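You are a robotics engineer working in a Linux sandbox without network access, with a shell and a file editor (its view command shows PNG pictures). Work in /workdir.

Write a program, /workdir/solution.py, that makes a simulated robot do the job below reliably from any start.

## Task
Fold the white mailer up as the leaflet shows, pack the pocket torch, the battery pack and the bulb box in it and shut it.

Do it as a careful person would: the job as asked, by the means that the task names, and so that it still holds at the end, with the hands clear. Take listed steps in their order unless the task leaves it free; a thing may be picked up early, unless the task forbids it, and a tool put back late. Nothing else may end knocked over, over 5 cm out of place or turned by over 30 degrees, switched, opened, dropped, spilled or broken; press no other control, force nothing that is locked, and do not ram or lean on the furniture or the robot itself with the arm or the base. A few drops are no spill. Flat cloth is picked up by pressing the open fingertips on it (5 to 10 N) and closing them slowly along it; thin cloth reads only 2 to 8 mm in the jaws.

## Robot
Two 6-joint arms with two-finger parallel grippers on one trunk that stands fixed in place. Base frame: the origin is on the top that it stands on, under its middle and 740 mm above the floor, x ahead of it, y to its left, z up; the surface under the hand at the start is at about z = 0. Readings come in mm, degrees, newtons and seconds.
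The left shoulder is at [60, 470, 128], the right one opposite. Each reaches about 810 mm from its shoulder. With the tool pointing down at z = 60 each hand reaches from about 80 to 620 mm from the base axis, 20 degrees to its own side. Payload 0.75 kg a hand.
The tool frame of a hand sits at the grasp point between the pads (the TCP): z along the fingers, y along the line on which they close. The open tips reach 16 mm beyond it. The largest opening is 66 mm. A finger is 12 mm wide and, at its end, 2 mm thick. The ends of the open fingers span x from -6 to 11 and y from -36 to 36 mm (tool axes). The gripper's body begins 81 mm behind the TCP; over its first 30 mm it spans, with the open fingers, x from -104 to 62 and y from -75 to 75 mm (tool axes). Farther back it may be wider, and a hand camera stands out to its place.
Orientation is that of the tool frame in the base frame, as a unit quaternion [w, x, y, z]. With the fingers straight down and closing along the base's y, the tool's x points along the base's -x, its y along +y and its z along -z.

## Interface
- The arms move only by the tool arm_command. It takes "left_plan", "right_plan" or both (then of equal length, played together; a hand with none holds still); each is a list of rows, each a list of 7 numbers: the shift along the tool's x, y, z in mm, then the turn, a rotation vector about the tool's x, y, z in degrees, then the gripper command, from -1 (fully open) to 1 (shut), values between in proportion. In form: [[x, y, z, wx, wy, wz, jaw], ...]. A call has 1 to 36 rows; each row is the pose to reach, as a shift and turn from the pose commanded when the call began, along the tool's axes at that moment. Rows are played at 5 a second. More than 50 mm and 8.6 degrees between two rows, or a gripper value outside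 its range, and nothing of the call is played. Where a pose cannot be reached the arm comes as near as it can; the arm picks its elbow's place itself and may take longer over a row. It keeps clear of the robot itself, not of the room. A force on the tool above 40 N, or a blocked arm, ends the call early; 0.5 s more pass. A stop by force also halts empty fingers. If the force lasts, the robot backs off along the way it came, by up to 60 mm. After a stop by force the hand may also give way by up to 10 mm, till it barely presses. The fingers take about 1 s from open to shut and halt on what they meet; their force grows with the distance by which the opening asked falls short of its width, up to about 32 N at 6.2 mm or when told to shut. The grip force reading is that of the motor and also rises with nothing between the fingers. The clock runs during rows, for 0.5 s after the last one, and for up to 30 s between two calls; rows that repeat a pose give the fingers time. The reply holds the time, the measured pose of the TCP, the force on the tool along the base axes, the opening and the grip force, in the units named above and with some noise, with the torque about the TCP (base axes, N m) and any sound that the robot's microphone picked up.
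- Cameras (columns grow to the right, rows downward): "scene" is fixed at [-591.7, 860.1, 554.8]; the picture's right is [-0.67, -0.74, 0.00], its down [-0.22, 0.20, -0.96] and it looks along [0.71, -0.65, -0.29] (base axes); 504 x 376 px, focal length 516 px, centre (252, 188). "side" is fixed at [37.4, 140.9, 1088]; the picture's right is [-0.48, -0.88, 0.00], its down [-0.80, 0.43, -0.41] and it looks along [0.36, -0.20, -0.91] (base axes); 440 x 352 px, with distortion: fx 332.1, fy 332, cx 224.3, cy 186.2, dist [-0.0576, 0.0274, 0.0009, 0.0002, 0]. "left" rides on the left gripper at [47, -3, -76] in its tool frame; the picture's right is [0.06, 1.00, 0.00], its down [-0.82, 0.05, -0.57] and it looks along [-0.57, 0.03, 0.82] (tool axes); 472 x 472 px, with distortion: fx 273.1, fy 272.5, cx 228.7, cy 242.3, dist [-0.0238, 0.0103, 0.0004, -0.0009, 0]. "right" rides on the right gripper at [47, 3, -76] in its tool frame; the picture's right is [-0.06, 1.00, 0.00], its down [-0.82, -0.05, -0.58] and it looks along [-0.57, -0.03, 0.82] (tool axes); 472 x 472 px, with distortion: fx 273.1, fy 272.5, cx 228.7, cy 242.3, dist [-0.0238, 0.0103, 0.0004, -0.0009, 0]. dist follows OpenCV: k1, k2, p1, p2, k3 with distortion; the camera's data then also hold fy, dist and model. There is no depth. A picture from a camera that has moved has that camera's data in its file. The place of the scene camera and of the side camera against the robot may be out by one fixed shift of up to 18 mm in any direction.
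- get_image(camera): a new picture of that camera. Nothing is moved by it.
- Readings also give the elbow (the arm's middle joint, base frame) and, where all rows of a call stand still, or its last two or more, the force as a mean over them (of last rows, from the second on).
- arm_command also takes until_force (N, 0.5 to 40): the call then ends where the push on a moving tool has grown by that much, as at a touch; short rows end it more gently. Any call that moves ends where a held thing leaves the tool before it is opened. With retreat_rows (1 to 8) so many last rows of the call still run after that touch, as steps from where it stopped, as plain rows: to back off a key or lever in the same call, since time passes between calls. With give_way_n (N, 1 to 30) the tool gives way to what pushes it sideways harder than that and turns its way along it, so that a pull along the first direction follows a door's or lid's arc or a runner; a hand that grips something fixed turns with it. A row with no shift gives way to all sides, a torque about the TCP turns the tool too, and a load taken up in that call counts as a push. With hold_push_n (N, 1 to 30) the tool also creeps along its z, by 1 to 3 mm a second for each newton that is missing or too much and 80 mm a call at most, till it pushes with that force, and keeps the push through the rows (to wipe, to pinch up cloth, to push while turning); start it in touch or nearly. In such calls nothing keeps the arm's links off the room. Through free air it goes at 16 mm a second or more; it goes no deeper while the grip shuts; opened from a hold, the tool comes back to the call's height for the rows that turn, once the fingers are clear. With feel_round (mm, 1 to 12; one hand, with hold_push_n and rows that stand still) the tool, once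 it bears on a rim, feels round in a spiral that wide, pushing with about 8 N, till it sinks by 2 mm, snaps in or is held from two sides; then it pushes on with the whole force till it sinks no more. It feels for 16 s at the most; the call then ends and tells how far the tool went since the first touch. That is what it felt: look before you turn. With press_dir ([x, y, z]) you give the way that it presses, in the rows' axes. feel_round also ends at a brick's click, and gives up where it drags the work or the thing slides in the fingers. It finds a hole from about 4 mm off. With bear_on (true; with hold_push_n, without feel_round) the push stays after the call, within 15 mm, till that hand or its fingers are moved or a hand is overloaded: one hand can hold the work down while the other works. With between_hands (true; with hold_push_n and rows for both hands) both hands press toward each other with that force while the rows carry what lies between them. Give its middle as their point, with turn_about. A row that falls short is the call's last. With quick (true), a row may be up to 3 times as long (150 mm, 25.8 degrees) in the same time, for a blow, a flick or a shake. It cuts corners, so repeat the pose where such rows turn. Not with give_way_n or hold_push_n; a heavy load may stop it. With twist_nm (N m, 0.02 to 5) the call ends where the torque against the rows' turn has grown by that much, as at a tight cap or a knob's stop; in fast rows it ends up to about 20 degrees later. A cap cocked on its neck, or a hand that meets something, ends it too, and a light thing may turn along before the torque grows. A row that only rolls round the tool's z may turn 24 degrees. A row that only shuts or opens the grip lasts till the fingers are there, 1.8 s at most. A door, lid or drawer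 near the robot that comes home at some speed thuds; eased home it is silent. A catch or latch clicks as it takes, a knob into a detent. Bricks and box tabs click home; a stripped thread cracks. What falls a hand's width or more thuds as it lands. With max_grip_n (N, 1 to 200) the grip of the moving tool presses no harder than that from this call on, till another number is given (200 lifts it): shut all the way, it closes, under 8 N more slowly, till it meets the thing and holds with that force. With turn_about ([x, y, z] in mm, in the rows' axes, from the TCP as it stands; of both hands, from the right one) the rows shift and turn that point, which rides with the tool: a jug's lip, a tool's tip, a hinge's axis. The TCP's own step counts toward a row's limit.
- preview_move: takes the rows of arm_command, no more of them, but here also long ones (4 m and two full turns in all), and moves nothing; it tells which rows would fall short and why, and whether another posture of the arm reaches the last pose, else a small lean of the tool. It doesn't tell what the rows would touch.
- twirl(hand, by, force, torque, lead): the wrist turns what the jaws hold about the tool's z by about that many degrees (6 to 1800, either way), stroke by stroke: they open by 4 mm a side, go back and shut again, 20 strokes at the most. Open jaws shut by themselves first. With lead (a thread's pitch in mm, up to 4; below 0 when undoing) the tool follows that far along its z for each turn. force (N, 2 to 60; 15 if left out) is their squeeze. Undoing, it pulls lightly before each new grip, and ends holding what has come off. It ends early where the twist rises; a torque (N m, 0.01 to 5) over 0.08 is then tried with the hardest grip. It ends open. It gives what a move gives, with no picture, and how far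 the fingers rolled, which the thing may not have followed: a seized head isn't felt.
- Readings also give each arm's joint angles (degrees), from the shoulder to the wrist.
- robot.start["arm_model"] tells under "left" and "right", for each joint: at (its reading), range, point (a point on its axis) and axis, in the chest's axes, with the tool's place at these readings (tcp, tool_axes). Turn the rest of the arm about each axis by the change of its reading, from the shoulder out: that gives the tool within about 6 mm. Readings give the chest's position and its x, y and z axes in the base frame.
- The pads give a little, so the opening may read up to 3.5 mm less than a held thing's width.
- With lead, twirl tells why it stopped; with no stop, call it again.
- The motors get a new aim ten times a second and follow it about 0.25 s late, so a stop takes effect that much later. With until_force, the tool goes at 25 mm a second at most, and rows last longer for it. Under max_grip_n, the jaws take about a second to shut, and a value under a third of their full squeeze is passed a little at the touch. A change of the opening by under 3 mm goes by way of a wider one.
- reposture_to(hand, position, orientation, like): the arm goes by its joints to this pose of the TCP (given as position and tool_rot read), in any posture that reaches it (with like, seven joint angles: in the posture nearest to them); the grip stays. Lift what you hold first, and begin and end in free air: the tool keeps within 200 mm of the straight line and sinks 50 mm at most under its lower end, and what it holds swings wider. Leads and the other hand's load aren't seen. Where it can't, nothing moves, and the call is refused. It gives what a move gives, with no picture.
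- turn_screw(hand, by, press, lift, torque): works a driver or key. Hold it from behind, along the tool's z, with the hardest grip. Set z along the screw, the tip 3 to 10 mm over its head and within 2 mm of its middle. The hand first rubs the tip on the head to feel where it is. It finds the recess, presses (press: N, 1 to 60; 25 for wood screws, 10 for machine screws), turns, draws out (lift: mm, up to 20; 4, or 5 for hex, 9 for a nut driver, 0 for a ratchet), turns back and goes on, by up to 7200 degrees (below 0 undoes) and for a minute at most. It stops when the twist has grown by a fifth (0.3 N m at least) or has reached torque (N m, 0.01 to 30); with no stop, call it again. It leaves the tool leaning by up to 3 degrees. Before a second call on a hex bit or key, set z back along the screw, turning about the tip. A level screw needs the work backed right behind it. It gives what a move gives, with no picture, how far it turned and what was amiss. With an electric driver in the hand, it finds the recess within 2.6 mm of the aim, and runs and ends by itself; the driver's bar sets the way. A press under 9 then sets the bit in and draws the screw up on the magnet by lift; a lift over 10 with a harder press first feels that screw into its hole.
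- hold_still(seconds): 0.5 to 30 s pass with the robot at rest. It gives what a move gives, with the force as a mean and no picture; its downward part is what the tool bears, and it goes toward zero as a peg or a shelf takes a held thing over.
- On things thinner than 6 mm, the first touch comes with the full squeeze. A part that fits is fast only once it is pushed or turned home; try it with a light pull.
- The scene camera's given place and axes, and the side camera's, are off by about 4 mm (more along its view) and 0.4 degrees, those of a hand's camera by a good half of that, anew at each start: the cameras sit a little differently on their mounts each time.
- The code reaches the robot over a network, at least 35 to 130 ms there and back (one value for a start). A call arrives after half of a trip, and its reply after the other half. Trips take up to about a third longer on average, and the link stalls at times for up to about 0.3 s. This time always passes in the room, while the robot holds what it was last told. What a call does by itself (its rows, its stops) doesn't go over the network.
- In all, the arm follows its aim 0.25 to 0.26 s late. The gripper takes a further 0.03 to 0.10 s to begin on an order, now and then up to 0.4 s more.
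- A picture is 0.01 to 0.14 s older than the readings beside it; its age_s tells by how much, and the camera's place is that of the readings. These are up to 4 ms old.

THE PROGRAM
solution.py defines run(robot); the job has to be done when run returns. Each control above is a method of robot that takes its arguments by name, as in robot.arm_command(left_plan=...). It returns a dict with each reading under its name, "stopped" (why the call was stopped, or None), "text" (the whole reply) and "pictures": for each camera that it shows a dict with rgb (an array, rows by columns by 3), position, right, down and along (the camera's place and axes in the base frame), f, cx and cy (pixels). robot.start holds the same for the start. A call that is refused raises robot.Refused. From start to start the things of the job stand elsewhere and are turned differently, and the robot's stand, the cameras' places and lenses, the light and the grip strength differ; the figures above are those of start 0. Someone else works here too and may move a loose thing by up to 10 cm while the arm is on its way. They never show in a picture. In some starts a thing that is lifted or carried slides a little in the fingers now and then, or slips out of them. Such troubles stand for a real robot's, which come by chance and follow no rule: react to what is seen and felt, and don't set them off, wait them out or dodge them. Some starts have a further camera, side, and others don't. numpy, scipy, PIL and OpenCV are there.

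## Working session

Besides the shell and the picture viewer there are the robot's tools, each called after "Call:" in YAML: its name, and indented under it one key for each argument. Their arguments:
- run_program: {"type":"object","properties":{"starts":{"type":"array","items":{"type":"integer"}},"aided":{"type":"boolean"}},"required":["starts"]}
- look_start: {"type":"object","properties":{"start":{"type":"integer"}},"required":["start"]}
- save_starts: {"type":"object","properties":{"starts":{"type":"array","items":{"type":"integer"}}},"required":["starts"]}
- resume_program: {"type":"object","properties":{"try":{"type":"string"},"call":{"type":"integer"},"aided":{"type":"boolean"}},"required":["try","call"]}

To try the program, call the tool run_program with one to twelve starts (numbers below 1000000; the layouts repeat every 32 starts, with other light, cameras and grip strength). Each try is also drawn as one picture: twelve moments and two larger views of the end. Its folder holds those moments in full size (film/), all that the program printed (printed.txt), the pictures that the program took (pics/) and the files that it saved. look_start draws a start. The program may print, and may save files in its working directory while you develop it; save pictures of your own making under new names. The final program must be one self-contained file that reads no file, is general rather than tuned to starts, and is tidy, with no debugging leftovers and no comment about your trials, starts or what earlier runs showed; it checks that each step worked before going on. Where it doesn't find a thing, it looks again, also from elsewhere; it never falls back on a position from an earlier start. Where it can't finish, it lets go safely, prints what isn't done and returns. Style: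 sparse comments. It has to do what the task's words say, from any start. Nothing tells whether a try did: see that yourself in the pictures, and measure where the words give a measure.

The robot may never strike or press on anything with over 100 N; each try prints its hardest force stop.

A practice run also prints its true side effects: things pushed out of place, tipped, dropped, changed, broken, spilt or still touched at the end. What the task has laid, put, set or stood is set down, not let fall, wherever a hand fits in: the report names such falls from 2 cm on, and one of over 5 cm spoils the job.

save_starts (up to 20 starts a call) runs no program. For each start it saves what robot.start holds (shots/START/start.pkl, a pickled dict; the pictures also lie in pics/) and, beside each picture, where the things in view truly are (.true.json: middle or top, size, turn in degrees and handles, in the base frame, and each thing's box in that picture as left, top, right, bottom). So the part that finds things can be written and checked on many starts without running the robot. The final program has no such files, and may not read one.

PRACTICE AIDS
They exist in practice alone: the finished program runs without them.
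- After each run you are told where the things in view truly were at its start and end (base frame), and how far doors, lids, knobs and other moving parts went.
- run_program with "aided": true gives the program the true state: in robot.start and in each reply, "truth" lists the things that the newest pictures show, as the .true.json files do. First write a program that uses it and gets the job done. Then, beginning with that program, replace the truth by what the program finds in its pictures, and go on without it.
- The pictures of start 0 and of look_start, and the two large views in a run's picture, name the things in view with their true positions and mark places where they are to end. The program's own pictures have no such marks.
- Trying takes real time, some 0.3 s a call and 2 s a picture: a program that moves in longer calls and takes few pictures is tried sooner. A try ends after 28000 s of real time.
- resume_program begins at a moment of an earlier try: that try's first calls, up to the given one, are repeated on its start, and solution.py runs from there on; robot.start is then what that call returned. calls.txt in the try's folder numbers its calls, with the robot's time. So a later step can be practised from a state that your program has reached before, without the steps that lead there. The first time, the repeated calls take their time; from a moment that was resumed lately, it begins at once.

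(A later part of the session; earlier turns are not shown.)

```bash
cd /workdir; cat src/a_geo.py src/b_model.py src/c_see.py
```

```text
"""Folds the white mailer, packs the torch, the battery pack and the bulb box, and shuts it."""
import itertools
import re

import cv2
import numpy as np
from scipy.ndimage import gaussian_filter, map_coordinates
from scipy.optimize import least_squares
from scipy.spatial import KDTree
from scipy.spatial.distance import cdist
from scipy.spatial.transform import Rotation

rad, deg, norm = np.radians, np.degrees, np.linalg.norm
EX, EY, EZ = np.eye(3)


class Trouble(Exception):
    pass


def need(condition, trouble):
    if not condition:
        raise Trouble(trouble)


# ---------------------------------------------------------------- geometry

def sin(a):
    return np.sin(rad(a))


def cos(a):
    return np.cos(rad(a))


def wrap(a):
    return (a + 180) % 360 - 180


def unit(v):
    return np.asarray(v, float) / norm(v)


def rot(v):
    return cv2.Rodrigues(rad(np.asarray(v, float)))[0]


def rotvec(R):
    return deg(Rotation.from_matrix(R).as_rotvec())


def pose(R=None, p=(0, 0, 0)):
    T = np.eye(4)
    T[:3, 3] = p
    if R is not None:
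        T[:3, :3] = R
    return T


def inv(T):
    return pose(T[:3, :3].T, -T[:3, :3].T @ T[:3, 3])


def apply(T, P):
    return np.asarray(P, float) @ T[:3, :3].T + T[:3, 3]


def about(point, turn):
    R = rot(turn)
    return pose(R, point - R @ point)


def planar(x, y, yaw):
    return pose(rot([0, 0, yaw]), (x, y, 0))


def back(T, distance):
    return T @ pose(None, -EZ * distance)


def yaw_of(T):
    return deg(np.arctan2(T[1, 0], T[0, 0]))


def raised(T, dz):
    return pose(None, (0, 0, dz)) @ T


def blend(A, B, t):
    return pose(A[:3, :3] @ rot(t * rotvec(A[:3, :3].T @ B[:3, :3])), A[:3, 3] + t * (B[:3, 3] - A[:3, 3]))


def delta(A, B):
    return np.r_[B[:3, 3] - A[:3, 3], rotvec(B[:3, :3] @ A[:3, :3].T)]


def nudge(T, d):
    return pose(rot(d[3:]) @ T[:3, :3], T[:3, 3] + d[:3])


def gap(A, B):
    d = delta(A, B)
    return norm(d[:3]), norm(d[3:])


def alike(A, B, mm=20, degrees=8):
    return np.all(np.less(gap(A, B), (mm, degrees)))


def grid(xs, ys):
    return np.stack(np.meshgrid(xs, ys, [0.], indexing='ij'), -1)[:, :, 0]


def distance(A, B):
    """The least distance between two sets of spheres."""
    return (cdist(A[:, :3], B[:, :3]) - A[:, 3:] - B[:, 3]).min()


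def axes(z, y):
    z = unit(z)
    y = unit(y - z * np.dot(y, z))
    return np.stack([np.cross(y, z), y, z], 1)


def aim(azimuth, tilt, roll=0):
    """Tool pointing down, tilted toward the azimuth, closing across it at roll 0."""
    return rot([0, 0, azimuth]) @ rot([0, 180 - tilt, 0]) @ rot([0, 0, roll])


def tool(R, point, opening=0, finger=0, reach=16):
    """Tool pose that puts a fingertip (finger = +1 or -1), or the middle between them, at the point."""
    return pose(R, point - R @ [4, finger * opening / 2, reach])


def read_pose(reply, hand):
    w, x, y, z = reply[hand + '_tool_rot']
    return pose(Rotation.from_quat([x, y, z, w]).as_matrix(), reply[hand + '_position'])


def camera_pose(cam):
    U, _, V = np.linalg.svd(np.stack([cam['right'], cam['down'], cam['along']], 1))
    return pose(U @ V, cam['position'])


def project(cam, P):
    z = np.maximum(P[..., 2], 1e-3)
    x, y = P[..., 0] / z, P[..., 1] / z
    k = cam.get('dist', np.zeros(5))
    r2 = np.minimum(x * x + y * y, 3)
    g = 1 + k[0] * r2 + k[1] * r2 ** 2 + k[4] * r2 ** 3
    u = x * g + 2 * k[2] * x * y + k[3] * (r2 + 2 * x * x)
    v = y * g + k[2] * (r2 + 2 * y * y) + 2 * k[3] * x * y
    return np.stack([cam['f'] * u + cam['cx'], cam.get('fy', cam['f']) * v + cam['cy']], -1)


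def sample(image, uv, order=1, outside=None):
    mode = dict(mode='nearest') if outside is None else dict(mode='constant', cval=outside)
    return map_coordinates(image, [uv[..., 1], uv[..., 0]], order=order, **mode)


# ---------------------------------------------------------------- the mailer
# Its frame: origin under the middle of the floor, y toward the lid; '+' and '-' are the ends along x.

CARD = 3.0


def mirrored(points):
    return [(-x, y) for x, y in points[::-1]]


def arc(x, y, r, a0, a1, n):
    return [(x + r * cos(a), y + r * sin(a)) for a in np.linspace(a0, a1, n)]


def make_panels():
    """name: (parent, a point of the crease, the way out across it, outline)"""
    corner = [(72, 217.2), *arc(50, 252, 22, 0, 90, 5)]
    panels = {
        'floor': (None, (0, 0), (1, 0), [(-88.3, -52.5), (88.3, -52.5), (88.3, 52.5), (-88.3, 52.5)]),
        'front': ('floor', (0, -52.5), (0, -1),
                  [(-85, -115), *arc(0, -115, 11, 180, 0, 7), (85, -115), (85, -52.5), (-85, -52.5)]),
        'back': ('floor', (0, 52.5), (0, 1), [(-85, 52.5), (85, 52.5), (85, 115.5), (-85, 115.5)]),
        'lid': ('back', (0, 115.5), (0, 1), [(-77, 115.5), (77, 115.5), (77, 217.2), (-77, 217.2)]),
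        'tuck': ('lid', (0, 217.2), (0, 1), corner + mirrored(corner))}
    ear = [(85, 56.3), (130, 56.3), (133, 59.5), (133, 97.3), (109, 111), (85, 113.2)]
    wing = [(77, 118.4), (86, 119.5), (97, 124.4), (109, 133.8), (120, 145.8), (130.8, 161), (130.8, 191), (77, 210.5)]
    ends = {
        'back ear': ('back', (85, 52.5), ear),
        'front ear': ('front', (85, -52.5), [(x, -y) for x, y in ear[::-1]]),
        'wing': ('lid', (77, 115.5), wing),
        'outer': ('floor', (88.3, 0), [(88.3, -53.2), (151.2, -53.2), (151.2, 53.2), (88.3, 53.2)]),
        'rim': ('outer', (151.2, 0), [(151.2, -49), (158.3, -49), (158.3, 49), (151.2, 49)]),
        'inner': ('rim', (158.3, 0), [(158.3, -49), (219, -46.3), (219, 46.3), (158.3, 49)])}
    for s, mark in ((1, '+'), (-1, '-')):
        for name, (parent, (x, y), outline) in ends.items():
            parent += mark if parent in ends else ''
            panels[name + mark] = (parent, (s * x, y), (s, 0), outline if s > 0 else mirrored(outline))
    return {name: (parent, pose(axes(EZ, np.cross(EZ, [*way, 0])), (*point, CARD / 2)), np.array(outline, float))
            for name, (parent, point, way, outline) in panels.items()}


PANELS = make_panels()
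SLOTS = [np.array([(-2.3, -11.5), (-2.3, 11.5), (2.3, 11.5), (2.3, -11.5)]) + (x, y)
         for x in (-81.7, 81.7) for y in (-27.6, 27.6)]
MARK = {1: '+', -1: '-'}


def panel_poses(angles):
    poses = {}
    for name, (parent, H, _) in PANELS.items():
        poses[name] = poses[parent] @ about(H[:3, 3], -angles.get(name, 0) * H[:3, 1]) if parent else np.eye(4)
    return poses


def crease(name, angles):
    """Frame on a crease: x runs on from the parent panel, y along the crease, z out of the parent's inner face."""
    parent, H, _ = PANELS[name]
    return panel_poses(angles)[parent] @ H


def inside(outline, xy):
    a, b = outline, np.roll(outline, -1, 0)
    x, y = xy[:, :1], xy[:, 1:2]
    with np.errstate(all='ignore'):
        cross = a[:, 0] + (y - a[:, 1]) * (b[:, 0] - a[:, 0]) / (b[:, 1] - a[:, 1])
        return (((a[:, 1] > y) != (b[:, 1] > y)) & (x < cross)).sum(1) % 2 == 1


def panel_edges():
    """Points along the panels' edges: panel number, place, outward normal and whether the edge is cut."""
    rows = []
    for k, (name, (_, _, outline)) in enumerate(PANELS.items()):
        for ring in [outline] + (SLOTS if name == 'floor' else []):
            for a, b in zip(ring, np.roll(ring, -1, 0)):
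                t, n = unit(b - a), max(1, int(norm(b - a) / 4))
                rows += [(k, *(a + (b - a) * (i + .5) / n), CARD / 2, t[1], -t[0], 0) for i in range(n)]
    rows = np.array(rows)
    probe = rows[:, 1:3] + rows[:, 4:6] / 2
    cut = ~np.any([inside(p[2], probe) for p in PANELS.values()], 0) | np.any([inside(s, probe) for s in SLOTS], 0)
    keep = cut | (np.arange(len(cut)) % 2 == 0)
    return rows[keep, 0].astype(int), rows[keep, 1:4], rows[keep, 4:], cut[keep]


def surface_grid():
    grid = np.mgrid[-216:217:12, -112:275:12].reshape(2, -1).T.astype(float)
    rows = np.array([(k, x, y, CARD / 2) for k, p in enumerate(PANELS.values()) for x, y in grid[inside(p[2], grid)]])
    return np.r_[rows[:, 0].astype(int), EDGE_PANEL[::2]], np.r_[rows[:, 1:], EDGE_AT[::2]]


EDGE_PANEL, EDGE_AT, EDGE_OUT, EDGE_CUT = panel_edges()
GRID_PANEL, GRID_AT = surface_grid()
FACES = len(GRID_AT) - len(EDGE_AT[::2])


def folded(angles, panel, points, w=1):
    T = np.array(list(panel_poses(angles).values()))[panel]
    return np.einsum('nij,nj->ni', T[:, :3, :3], points) + w * T[:, :3, 3]


def hidden(angles, eye, points, panel):
    """Which points lie behind another panel as seen from the eye."""
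    out = np.zeros(len(points), bool)
    for k, (name, T) in enumerate(panel_poses(angles).items()):
        e, p = apply(inv(T), eye) - EZ * CARD / 2, apply(inv(T), points) - EZ * CARD / 2
        with np.errstate(all='ignore'):
            t = e[2] / (e[2] - p[:, 2])
        near = (panel != k) & (t > 0) & ((1 - t) * norm(p - e, axis=1) > .5)
        out[near] |= inside(PANELS[name][2], (e + (p[near] - e) * t[near, None])[:, :2])
    return out


# ---------------------------------------------------------------- pictures

FINGER_OUTLINE = np.array([[19.8, 14.8, -29.7], [9, .25, 16.2], [-.7, -.35, 15.3], [-20.1, 6.05, -24.2]])
FACE, OUTLINE, FLUTES = range(3)
TORCH, BATTERY, BULB = 'pocket torch', 'battery pack', 'bulb box'
# size, length of the coloured part, 1 or -1 for a light or dark end, test on red and blue against green
ITEMS = {TORCH: ((87, 18, 18), 67, -1, lambda red, blue: (red > .4) & (blue > -.45)),
         BATTERY: ((52, 30, 16), 44, 1, lambda red, blue: (blue - red > .3) & (blue > .06)),
         BULB: ((45, 26, 16), 45, 0, lambda red, blue: (blue < -.8) & (np.abs(red) < .45))}


def in_sight(eye, angles):
    """Marks that can be seen from the eye: number of the edge point, kind, offset from it and the way across."""
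    P, out = folded(angles, EDGE_PANEL, EDGE_AT), folded(angles, EDGE_PANEL, EDGE_OUT, 0)
    up = folded(angles, EDGE_PANEL, np.tile(EZ, (len(P), 1)), 0)
    ray = (P - eye) / norm(P - eye, axis=1)[:, None]
    across = np.cross(ray, np.cross(up, out))
    across *= (np.sign((across * out).sum(1)) / (norm(across, axis=1) + 1e-9))[:, None]
    facing = -(ray * up).sum(1)
    half = CARD / 2 * np.where(EDGE_CUT, np.abs((across * up).sum(1)), 1)[:, None]
    offsets = np.array([np.sign(facing)[:, None] * up * CARD / 2, across * half, 0 * P])
    past = P + across * (half + 2.6) - eye
    ground = eye - past * (eye[2] / np.minimum(past[:, 2], -1e-3))[:, None]
    open_cut = EDGE_CUT & ~hidden(angles, eye, P + offsets[FACE] + out, EDGE_PANEL)
    kind, i = np.nonzero([open_cut & (np.abs(facing) > .15) & (up[:, 2] * facing > .15),
                          (norm(ground, axis=1) < 420) & ~hidden(angles, eye, ground, -1),
                          open_cut & ((ray * out).sum(1) < -.45)])
    return i, kind, offsets[kind, i], across[i]


class View:
    """A picture with the camera's pose in the base frame."""

    def __init__(self, cam, C, posture=None, tints=(.03, .4)):
        self.cam, self.C, self.posture = cam, C, posture
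        rgb = cam['rgb'].astype(np.float32)
        soft = cv2.GaussianBlur(rgb, (0, 0), 1)
        green = gaussian_filter(np.log((rgb[..., 1] + 8) / (rgb[..., 0] + 8)), .8)
        counts, levels = np.histogram(green[soft[..., 1] > np.maximum(60, soft[..., 2])], np.arange(*tints, .01))
        counts = gaussian_filter(counts.astype(float), 1.5)
        peaks = 1 + np.flatnonzero(counts[1:-1] > np.maximum(np.maximum(counts[2:], counts[:-2]), 1200))
        self.tint = levels[peaks[-1]] + .005 if len(peaks) else np.mean(tints)
        self.green = green - self.tint
        self.table = np.clip(1 + self.green / .15, 0, 1)
        light = np.percentile(np.r_[soft[..., 1][self.table > .7], 130], 70)
        block = np.ones((9, 9), np.uint8)
        dark = ((soft.max(2) < .6 * light) & (self.table < .55)).astype(np.uint8)
        self.robot = cv2.dilate(cv2.morphologyEx(dark, cv2.MORPH_OPEN, block), block)
        self.maps = -gaussian_filter(rgb[..., 0], .7) / 60, self.table * 1.3, np.clip(-self.green - .17, 0, .2) * 11
        self.white = (1 - 2 * self.table) * (self.robot == 0)

    def under(self, image, points):
        """What the image holds where the points are seen, and 0 for those out of sight."""
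        P = apply(inv(self.C), points)
        return sample(image, project(self.cam, P), 0, 0) * (P[..., 2] > .55 * norm(P, axis=-1))

    def onto(self, pixels, z):
        cam, eye = self.cam, self.C[:3, 3]
        K = np.array([[cam['f'], 0, cam['cx']], [0, cam.get('fy', cam['f']), cam['cy']], [0, 0, 1]])
        xy = cv2.undistortPoints(pixels.astype(float), K, np.array(cam.get('dist', np.zeros(5))))[:, 0]
        rays = np.c_[xy, np.ones(len(xy))] @ self.C[:3, :3].T
        return eye + rays * (z - eye[2]) / np.minimum(rays[:, 2:], -.05)

    def shadow(self, M, angles, corner, shape, cell):
        """The cells of a grid on the table that the mailer hides."""
        mask, eye = np.zeros(shape, np.float32), self.C[:3, 3]
        for (_, _, outline), T in zip(PANELS.values(), panel_poses(angles).values()):
            rays = apply(M @ T, np.c_[outline, np.full(len(outline), CARD / 2)]) - eye
            cells = ((eye - rays * eye[2] / np.minimum(rays[:, 2:], -10))[:, :2] - corner) / cell
            cv2.fillPoly(mask, [cells[:, ::-1].round().astype(np.int32)], 1)
        return mask

    def locate(self, angles, near, span, turns):
        """Seeks the mailer's silhouette about a place; gives how well it fits at best, and where."""
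        cell, half, best = 5, 320, (-1, near)
        steps = np.arange(-span - half, span + half + 1, cell)
        white = self.under(self.white, grid(near[0, 3] + steps, near[1, 3] + steps)).astype(np.float32)
        for turn in turns:
            M = near @ planar(0, 0, turn)
            mask = self.shadow(M, angles, M[:2, 3] - half, (2 * half // cell + 1,) * 2, cell)
            ring = cv2.dilate(mask, np.ones((11, 11))) - mask
            scores = cv2.matchTemplate(white, mask / max(1, mask.sum()) - ring / max(1, ring.sum()), cv2.TM_CCORR)
            i, k = np.unravel_index(scores.argmax(), scores.shape)
            best = max(best, (scores[i, k] / 2, planar(i * cell - span, k * cell - span, 0) @ M), key=lambda r: r[0])
        return best

    def find(self, name, floor=0):
        """The places of the patches that have an item's colour and size, each with its misfit."""
        (length, width, height), painted, end, colour = ITEMS[name]
        r, g, b = np.moveaxis(np.log(self.cam['rgb'] + 8.), 2, 0)
        found, eye, z = [], self.C[:3, 3], floor + height / 2
        lettering = np.ones((int(6 * self.cam['f'] / eye[2]) | 1,) * 2)
        mask = cv2.morphologyEx(colour(r - g, b - g).astype(np.uint8), cv2.MORPH_CLOSE, lettering)
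        for contour in cv2.findContours(mask, cv2.RETR_EXTERNAL, cv2.CHAIN_APPROX_NONE)[0]:
            hull = cv2.convexHull(contour)
            if cv2.contourArea(contour) < max(30, .75 * cv2.contourArea(hull)):
                continue
            m = cv2.moments(self.onto(hull, z)[:, :2].astype(np.float32))
            centre = np.array([m['m10'] / m['m00'], m['m01'] / m['m00'], z])
            spread, ways = np.linalg.eigh(np.array([[m['mu20'], m['mu11']], [m['mu11'], m['mu02']]]) / m['m00'])
            ray, along = centre - eye, np.r_[ways[:, 1], 0]
            size = np.sqrt(12 * np.abs(spread)) + norm(ray) / self.cam['f']
            sides = .6 * height * np.abs(ray[:2] @ ways) / -ray[2]
            misfit = norm((size - sides) / (width, painted) - 1)
            ends = self.under(.7 * end * g - self.table, centre + np.outer([1, -1], along) * length / 2)
            along *= 1 if ends[0] >= ends[1] else -1
            if misfit < .3 and -ray[2] > .5 * norm(ray):
                found.append((misfit, pose(axes(EZ, np.cross(EZ, along)), centre + along * (length - painted) / 2)))
        return found

    def edges(self, C, angles, reach):
        """Seeks each mark across its edge; gives point, kind, way across, place found and whether it is clear."""
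        i, kind, offset, across = in_sight(C[:3, 3], angles)
        P = folded(angles, EDGE_PANEL[i], EDGE_AT[i])
        base, uv, ahead = (project(self.cam, apply(inv(C), P + d)) for d in (0, offset, offset + across))
        n = (ahead - uv) / (norm(ahead - uv, axis=1)[:, None] + 1e-9)
        ok = (apply(inv(C), P)[:, 2] > 20) & (sample(self.robot, uv, 0, 1) == 0)
        i, kind, base, uv, n = (a[ok] for a in (i, kind, base, uv, n))
        s = np.arange(-reach - 3.5, reach + 3.51, .5)
        line, beside = uv[:, None] + n[:, None] * s[:, None], n[:, None, ::-1] * [1.5, -1.5]
        profile = np.zeros(line.shape[:2])
        for k, image in enumerate(self.maps):
            profile[kind == k] = np.mean([sample(image, (line + d * beside)[kind == k]) for d in (-1, 0, 1)], 0)

        def at(d):
            return profile[:, 7 + d:len(s) - 7 + d]

        ridge = (at(-2) + at(0) + at(2)) / 3 - (at(-7) + at(7)) / 2
        score = np.choose(kind[:, None], [at(2) - at(-2), (at(2) + at(4) - at(-2) - at(-4)) / 2, ridge])
        score *= sample(self.robot, line, 0, 1)[:, 7:-7] == 0
        s = s[7:-7]
        j = ((np.minimum(score, 1) + .2 * score) * (1 - .5 * (s / reach) ** 2)).argmax(1).clip(1, len(s) - 2)
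        a, b, c = (score[np.arange(len(j)), j + k] for k in (-1, 0, 1))
        found = s[j] + .5 * np.clip((a - c) / (2 * (a - 2 * b + c) - 1e-6), -1, 1)
        return i, kind, n, (base * n).sum(1) + found, (b > .37) & (a > 0) & (c > 0)


class Fit:
    """Fits the mailer's place, the free creases (name: spread in degrees) and small camera errors to a view."""

    def __init__(self, view, M, angles, free=(), slide=(8, 8, 3), camera=(.8, .25), reaches=(16, 10, 6, 4, 3)):
        self.view, free = view, dict(free)
        spread = np.r_[slide, list(free.values()), np.repeat(camera, 3)]
        x = np.zeros(len(spread))

        def state(x):
            v = x * spread
            place = M @ planar(*v[:3])
            bent = {**angles, **{name: angles.get(name, 0) + d for name, d in zip(free, v[3:])}}
            return place, bent, nudge(inv(place) @ view.C, v[-6:])

        def errors(x):
            _, bent, C = state(x)
            return (project(view.cam, apply(inv(C), folded(bent, EDGE_PANEL[i], EDGE_AT[i]))) * n).sum(1) - target

        for reach in reaches:
            _, bent, C = state(x)
            i, kind, n, target, clear = view.edges(C, bent, reach)
            for _ in range(3):
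                r = errors(x)
                J = np.stack([(errors(x + 1e-3 * e) - r) * 1e3 for e in np.eye(len(x))], 1)
                weight = clear / (1 + (4 * r / reach) ** 2) * (2 / reach) ** 2 * np.where(kind == FACE, 1, .5)
                A = J.T @ (J * weight[:, None]) + np.eye(len(x))
                x = x - np.linalg.solve(A, J.T @ (weight * r) + x)
        self.M, self.angles, self.camera = state(x)
        self.covariance = np.linalg.inv(A) * np.outer(spread, spread)
        matched, sure = clear & (np.abs(errors(x)) < 1.6), kind == OUTLINE
        self.matched, self.share = matched.sum(), (matched & sure).sum() / max(1, sure.sum())
        P = apply(inv(self.camera), folded(self.angles, GRID_PANEL[:FACES], GRID_AT[:FACES]))
        under = view.under(view.white, apply(view.C, P))
        self.bare = (under < -.4).sum() / max(40, (under != 0).sum())
        uv = project(view.cam, apply(inv(self.camera), folded(self.angles, EDGE_PANEL[i], EDGE_AT[i])))
        self.stray = (sample(view.white, (uv + 9 * n)[sure], 0, 0) > .3).sum() / max(1, sure.sum())
        self.score = (self.matched - ((kind != FACE) & ~matched).sum() / 3) * (1 - 2 * self.bare)
        self.good = self.matched > 30 and self.share > .45 and self.bare < .12
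        self.wrong = self.bare > .2 or (self.share < .25 and self.matched < 30 < sure.sum())


def camera_shift(views, mount):
    """How far a hand's camera sits from its given place, from the outlines of the open fingers."""
    points, ways = [], []
    for side in (-1, 1):
        f = (FINGER_OUTLINE + [0, 33, 0]) * [1, side, 1]
        for k, parts in enumerate((np.linspace(.3, .93, 8), (.3, .5, .7), np.linspace(.07, .9, 8))):
            points += [f[k] + (f[k + 1] - f[k]) * t for t in parts]
            ways += [unit(f[k + 1] - f[k]) * side] * len(parts)
    points, shift = np.array(points), np.zeros(3)
    image = gaussian_filter(np.max([w.cam['rgb'][..., 1] for w in views], 0).astype(np.float32), .7)

    def pixels(P):
        return project(views[0].cam, apply(inv(mount), P))

    for reach in (22, 14, 8, 4, 3):
        uv = pixels(points - shift)
        t = pixels(points + ways - shift) - uv
        n = t[:, ::-1] * [-1, 1] / norm(t, axis=1)[:, None]
        s = np.arange(-reach - 1, reach + 1.01, .25)
        profile = sample(image, uv[:, None] + n[:, None] * s[:, None])
        step = (profile[:, 8:] - profile[:, :-8]) * np.sign(np.median(profile[:, -1] - profile[:, 0]))
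        step *= np.minimum(profile[:, 8:], profile[:, :-8]) < 110
        target, clear = (uv * n).sum(1) + s[4:-4][step.argmax(1)], step.max(1) > 20
        shift = least_squares(lambda d: np.r_[((pixels(points - d) * n).sum(1) - target) * clear, d / 2.5],
                              shift, loss='cauchy', f_scale=reach / 5).x
    return shift
```

```bash
cd /workdir; cat src/d_arm.py
```

```text
# ---------------------------------------------------------------- arms

JOINTS = [0, 1, 3, 4, 5, 6]
UPPER_ARM, FOREARM, HAND = np.array([59.55, 0, 300]), 300, 199.7
JOINT_DRAG = np.array([.33, .57, .42, .18, .1, .3])      # degrees that a joint trails its command
JOINT_GIVE = np.array([.55, .152, .147, .9, .45, 0])       # degrees a N m
BODY = np.array([[0, -48, -103, 27], [0, 0, -108, 30], [0, 48, -103, 27], [-42, 0, -110, 26], [-78, 0, -108, 27],
                 [48, 0, -82, 15], [0, 0, -155, 35], [0, 0, -200, 40]], float)
WALL = -600
FINGER = np.array([[4, 1, 11, 6], [3, 3, -2, 11], [1, 6, -22, 18], [0, 8, -52, 26]], float)


class Arm:
    """Joint angles are as read; adding offset to them gives the true posture."""

    def __init__(self, start, name):
        model = start['arm_model'][name]
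        self.name, self.limits = name, np.array(model['range'])[JOINTS]
        self.root, self.sense = model['point'][1] + np.round(start['chest position']), np.sign(model['axis'][0][2])
        self.offset, self.bias, self.way = np.zeros((3, 6))
        self.mount = self.given_mount = inv(read_pose(start, name)) @ camera_pose(start['pictures'][name])
        self.tints = View(start['pictures'][name], np.eye(4)).tint + np.array([-.07, .07])
        self.read(start)
        self.want, self.sent, self.opening, self.press, self.drag = self.q, None, 66, 0, 0
        self.holds, self.load, self.lean = None, np.zeros((0, 4)), 0

    def links(self, q):
        A = rot(EZ * self.sense * q[0])
        B, C = A @ rot(EY * q[1]), A @ rot(EY * (q[1] + q[2]))
        D = C @ rot(EZ * self.sense * q[3])
        R = D @ rot(EY * q[4]) @ rot(EZ * self.sense * q[5])
        elbow = self.root + B @ UPPER_ARM
        wrist = elbow + C[:, 2] * FOREARM
        turn_axes = [self.sense * EZ, A[:, 1], A[:, 1], self.sense * C[:, 2], D[:, 1], self.sense * R[:, 2]]
        return pose(R, wrist + R[:, 2] * HAND), elbow, wrist, turn_axes

    def true_pose(self, q):
        return self.links(q + self.offset)[0]

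    def postures(self, T):
        """Both wrist postures for a pose, and how much the arm falls short of it."""
        w = T[:3, 3] - T[:3, 2] * HAND - self.root
        d, u, lean = norm(w), norm(UPPER_ARM), deg(np.arctan2(UPPER_ARM[0], UPPER_ARM[2]))
        turn = deg(np.arctan2(w[1], w[0]))
        bend = deg(np.arccos(np.clip((d * d - u * u - FOREARM ** 2) / (2 * u * FOREARM), -1, 1)))
        lift = deg(np.arccos(w[2] / d) - np.arctan2(FOREARM * sin(bend), u + FOREARM * cos(bend))) - lean
        W = (rot(EZ * turn) @ rot(EY * (lift + bend + lean))).T @ T[:3, :3]
        a, b, c = deg([np.arctan2(W[1, 2], W[0, 2]), np.arccos(np.clip(W[2, 2], -1, 1)), np.arctan2(W[2, 1], -W[2, 0])])
        s = self.sense
        return [np.array([s * turn, lift, bend + lean, wrap(s * a + k), b * cos(k), wrap(s * c + k)])
                for k in (0, 180)], d - u - FOREARM + 8

    def as_read(self, T, near):
        return min(self.postures(T)[0], key=lambda q: np.abs(q - near)[3:].sum())

    def heel(self, q):
        """The bend of the upper arm, which swings backward when the hand comes near."""
        return self.root + UPPER_ARM[2] * np.array([sin(q[1]) * cos(q[0]), self.sense * sin(q[1]) * sin(q[0]), cos(q[1])])

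    def room(self, q):
        return min(*(q - self.limits[:, 0]), *(self.limits[:, 1] - q), self.heel(q)[1] - WALL - 62)

    def solve(self, T, near):
        q = self.as_read(T, near + self.offset) - self.offset
        if self.postures(T)[1] > 0 or self.room(q) < 2:
            raise Trouble(f'the {self.name} hand cannot reach {np.round(T[:3, 3])}')
        return q

    def line(self, poses, q, mm, degrees):
        path, A = [q], self.true_pose(q)
        for B in poses:
            n = int(np.ceil(max(1, *np.divide(gap(A, B), (mm, degrees)))))
            for i in range(n):
                path.append(self.solve(blend(A, B, (i + 1) / n), path[-1]))
            A = B

    def read(self, reply):
        self.q = self.as_read(read_pose(reply, self.name), np.array(reply[self.name + '_joint angles'])[JOINTS])
        self.force = np.array(reply.get(self.name + '_mean force', reply[self.name + '_ft_force']))
        self.width = reply[self.name + '_width']

    @property
    def at(self):
        return self.true_pose(self.q)

    @property
    def goal(self):
        return self.true_pose(self.want)

    def command(self, q):
        """The pose to send so that the soft joints come to rest at q, pressing down and dragging as told."""
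        T, elbow, wrist, turn_axes = self.links(q)
        step = (T - self.links(self.want)[0])[:2, 3]
        self.way, self.want = np.clip(self.way + (q - self.want) * 10, -1, 1), q
        pivots = [self.root, self.root, elbow, elbow, wrist, wrist]
        forces = [(1, .3 * self.root + .7 * elbow, 7.85 * EZ), (2, elbow + (wrist - elbow) / 3, 3.14 * EZ),
                  (3, wrist + (elbow - wrist) / 6, 4.02 * EZ), (4, apply(T, [0, 0, -147]), 1.18 * EZ),
                  (5, apply(T, [-10, 0, -95]), 6.87 * EZ),
                  (5, apply(T, [4, 0, 16]), np.r_[self.drag * step / (norm(step) + .1), -1] * self.press)]
        load = [sum(np.cross(at - pivots[i], f / 1000) @ turn_axes[i] for k, at, f in forces if k >= i) for i in range(6)]
        return self.links(q + JOINT_GIVE * load + self.bias + JOINT_DRAG * self.way)[0]

    def spheres(self, q, fingers=None):
        """The hand and the forearm as spheres, with 'all' of the fingers, their 'roots' or none of them."""
        T, elbow, wrist, _ = self.links(q + self.offset)
        finger = FINGER[{'all': 0, 'roots': 2, None: 4}[fingers]:] + [0, self.opening / 2, 0, 0]
        hand = np.r_[BODY, finger, finger * [1, -1, 1, 1], self.load[:None if fingers == 'all' else 0]]
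        arm = [[*(wrist + (elbow - wrist) * t), 32 + 24 * t] for t in np.linspace(.2, 1, 5)] + [[*self.heel(q), 48]]
        return np.r_[np.c_[apply(T, hand[:, :3]), hand[:, 3]], arm]


class Rig:
    """Moves both arms and keeps them clear of each other and of what stands about."""

    def __init__(self, robot):
        self.robot = robot
        self.arms = self.left, self.right = [Arm(robot.start, name) for name in ('left', 'right')]
        self.M, self.angles, self.doubts, self.clicks, self.failures = np.eye(4), {}, [], 0, 0
        self.dice = np.random.default_rng(0)
        self.fixtures = np.array([[0, 0, z, 48 if z < 100 else 35] for z in range(20, 700, 40)]
                                 + [[*a.root[:2], z, r] for a in self.arms for z, r in ((0, 95), (90, 65))], float)

    def other(self, arm):
        return self.right if arm is self.left else self.left

    def bent(self, name):
        return self.angles.get(name, 0)

    def call(self, name, **args):
        reply = getattr(self.robot, name)(**args)
        if 'left_position' in reply:
            for arm in self.arms:
                arm.read(reply)
        self.clicks += ''.join(re.findall('heard:.*', reply.get('text', ''))).count('click')
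        return reply

    def card(self, *changes, but=(), wary=0):
        """Spheres on the raised parts of the mailer, as it is and with each change of its creases."""
        keep = np.array([name not in but for name in PANELS])[GRID_PANEL]
        P = np.concatenate([folded({**self.angles, **change}, GRID_PANEL[keep], GRID_AT[keep])
                            for change in ({}, *changes, *self.doubts)])
        P = np.unique(np.round(P[P[:, 2] > 8] / 6), axis=0) * 6
        return np.c_[apply(self.M, P), 3 + wary * P[:, 2]]

    def clearance(self, arm, path, around, fingers):
        around, out = np.r_[self.fixtures, around], []
        for q in path:
            S = arm.spheres(q, fingers)
            low = (S[:, 2] - S[:, 3])[:None if fingers == 'all' else len(BODY)]
            out.append(min(distance(S, around), low.min() - 14, (S[:, 1] - S[:, 3]).min() - WALL))
        return np.array(out)

    def choose(self, arm, options, around=None, fingers=None, limit=60, costs=None):
        """Of the options (lists of poses), the number of the easiest one and its path in the joints."""
        mate, ranked = self.other(arm), []
        around = mate.spheres(mate.q, 'all') if around is None else around
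        for k, poses in enumerate(options):
            for q in arm.postures(poses[0])[0]:
                try:
                    path = arm.line(poses, q - arm.offset, 25, 8)
                except Trouble:
                    continue
                cost = (np.abs(path[0] - arm.want).sum() / 60 + max(0, np.abs(np.diff(path, axis=0)).max() - 14)
                        + max(0, 10 - min(map(arm.room, path))) + max(0, 14 - np.abs(path[:, 4]).min()))
                cost += (0 if costs is None else costs[k]) + self.dice.uniform(-3, 3) * self.failures
                ranked.append((cost, k, path))
        best = (limit, None, None)
        for cost, k, path in sorted(ranked, key=lambda r: r[0]):
            if cost < best[0]:
                cost += 1.5 * max(0, 20 - self.clearance(arm, path, around, fingers).min())
                best = min(best, (cost, k, path), key=lambda r: r[0])
        if best[1] is None:
            raise Trouble(f'the {arm.name} hand has no way to work at {np.round(options[0][-1][:3, 3])}')
        self.cost = best[0]
        return best[1:]

    def route(self, arm, q, legs):
        """Postures to pass on the way to q, each leg straight in the joints; legs keeps their shortfalls of room."""
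        def lifted(near):
            found = [[]]
            for dz, back in itertools.product((50, 110, 180), (0, 80, -80)):
                T = raised(arm.true_pose(near), dz)
                T[:2, 3] += back * unit(arm.root[:2] - T[:2, 3])
                try:
                    found.append([arm.solve(T, near)])
                except Trouble:
                    pass
            return found

        def shortfall(a, b):
            key = a.tobytes() + b.tobytes()
            if key not in legs:
                t = np.linspace(0, 1, int(np.abs(b - a).max() / 6) + 8)
                clear = self.clearance(arm, a + (b - a) * t[:, None], around, 'all')
                allowed = np.minimum(20, np.minimum(max(clear[0] - 3, -30) + 200 * t * (clear[0] < 20),
                                                    max(clear[-1] - 3, -30) + 200 * (1 - t) * (clear[-1] < 20)))
                legs[key] = max(0, (allowed - clear).max())
            return legs[key]

        mate = self.other(arm)
        best, around = (np.inf, [q]), np.r_[self.card(wary=.06), mate.spheres(mate.q, 'all')]
        for a, b in sorted(itertools.product(lifted(arm.want), lifted(q)), key=lambda ab: len(ab[0] + ab[1])):
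            way = [arm.want, *a, *b, q]
            best = min(best, (sum(map(shortfall, way, way[1:])), way[1:]), key=lambda r: r[0])
            if best[0] == 0:
                break
        return best[1]

    def jump(self, arm, q):
        """Goes to a posture by the joints, and tells whether the robot found a way."""
        before, T = (arm.want, arm.way), arm.command(q)
        x, y, z, w = Rotation.from_matrix(T[:3, :3]).as_quat().tolist()
        try:
            reply = self.call('reposture_to', hand=arm.name, position=T[:3, 3].tolist(), orientation=[w, x, y, z],
                              like=np.insert(q, 2, 0).tolist())
        except self.robot.Refused as refusal:
            self.note(f'REFUSED {refusal} {before[0]} {q}')
            arm.want, arm.way = before
            return False
        if self.let_slip(arm, reply):
            return self.jump(arm, q)
        arm.sent = T
        self.check(reply)
        return True

    def travel(self, arm, q):
        """Goes to a posture in jumps so short that the robot takes them straight in the joints."""
        count = int(np.abs(q - arm.want)[:5].max() / 120) + 1
        return all(self.jump(arm, step) for step in np.linspace(arm.want, q, count + 1)[1:])

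    def let_slip(self, arm, reply):
        """Whether the call ended only because a flap that was being pushed slid out of the fingers."""
        return not arm.holds and 'left the tool' in (reply['stopped'] or '')

    def anchor(self, arm):
        """Makes the commanded pose known again, as rows count from it."""
        if arm.sent is None and not self.jump(arm, arm.q):
            arm.sent = arm.links(arm.q)[0]

    def check(self, reply):
        if reply['stopped'] or 'out of reach' in reply['text'] or 'short by' in reply['text']:
            for arm in self.arms:
                arm.want, arm.sent, arm.press = arm.q, None, 0
            raise Trouble(reply['stopped'] or 'a move fell short')

    def go(self, arm, q, opening=None):
        """Takes the hand through free air to a posture."""
        if opening is not None and opening < arm.opening:
            self.grip(arm, opening)
        legs = {}
        for _ in range(6):
            refused = next((step for step in self.route(arm, q, legs) if not self.travel(arm, step)), None)
            if refused is None:
                break
            legs[arm.want.tobytes() + refused.tobytes()] = 999
        need(refused is None, f'the {arm.name} hand finds no way')
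        if opening is not None and opening > arm.opening:
            self.grip(arm, opening)

    def play(self, arm, path, openings=None, **extras):
        """Takes the arm through the postures, with an opening for each."""
        self.anchor(arm)
        rows, done = [(arm.sent, arm.opening)], 1
        for q, arm.opening in zip(path, openings or [arm.opening] * len(path)):
            A, B = rows[-1][0], arm.command(q)
            n = int(np.ceil(max(1, *np.divide(gap(A, B), (49, 8.4)))))
            rows += [(blend(A, B, (i + 1) / n), arm.opening) for i in range(n)]
        while done < len(rows):
            batch = rows[done:done + 36]
            steps = [(inv(arm.sent) @ T, opening) for T, opening in batch]
            plan = [np.r_[D[:3, 3], rotvec(D[:3, :3]), 1 - w / 33].tolist() for D, w in steps]
            arm.sent = batch[-1][0]
            reply = self.call('arm_command', **{arm.name + '_plan': plan}, **extras)
            if self.let_slip(arm, reply):
                row = re.search(r'row (\d+)', reply['stopped'])
                done += max(1, int(row[1]) - 1) if row else 36
                arm.sent = None
                self.anchor(arm)
            else:
                self.check(reply)
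                done += 36
        arm.want = path[-1]

    def move(self, arm, *poses, openings=None, mm=12, degrees=4, rest=0, **extras):
        path, widths = [arm.want], [arm.opening]
        for T, width in zip(poses, openings or widths * len(poses)):
            leg = list(arm.line([T], path[-1], mm, degrees)[1:])
            path, widths = path + leg, widths + list(np.linspace(widths[-1], width, len(leg) + 1)[1:])
        self.play(arm, path[1:] + path[-1:] * rest, widths[1:] + widths[-1:] * rest, **extras)

    def follow(self, arm, poses, **extras):
        """Takes the hand through the poses, one pose a row."""
        self.play(arm, arm.line(poses, arm.want, 999, 999)[1:], **extras)

    def grip(self, arm, opening, **extras):
        self.play(arm, [arm.want], [opening], **extras)

    def bear(self, arm, force):
        arm.press, arm.drag = force, 0
        self.play(arm, [arm.want])

    def lean_on(self, arm, T, force):
        """Feels for the surface near the pose and presses on it; gives how much higher it lies."""
        for dz in (2.5, 1.2, 0, -1.5):
            self.move(arm, raised(T, dz), mm=6)
            if arm.force[2] > 10:
                break
        higher = min(3, (arm.at - T)[2, 3])
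        arm.want = arm.solve(raised(T, higher), arm.want)
        self.bear(arm, force)
        return higher

    def settle(self, arm, tolerance=1.0):
        for _ in range(2):
            if gap(arm.at, arm.goal)[0] < tolerance:
                break
            error = arm.want - arm.q
            big = np.abs(error) > .06
            arm.bias += error * big * np.where(error * arm.way > 0, 1, .5)
            arm.way = np.where(big, np.sign(error), arm.way)
            self.play(arm, [arm.want] * 2)

    def insist(self, arm, T, most=20):
        """Pushes on till the hand is at the pose in spite of what resists it."""
        more = np.zeros(3)
        for _ in range(2):
            more += (T - arm.at)[:3, 3]
            self.move(arm, pose(None, more * min(1, most / norm(more))) @ T, mm=4, rest=1)

    def picture(self, arm):
        cam = self.call('get_image', camera=arm.name)['pictures'][arm.name]
        q = arm.as_read(camera_pose(cam) @ inv(arm.given_mount), arm.q)
        return View(cam, arm.true_pose(q) @ arm.mount, q, arm.tints)
```

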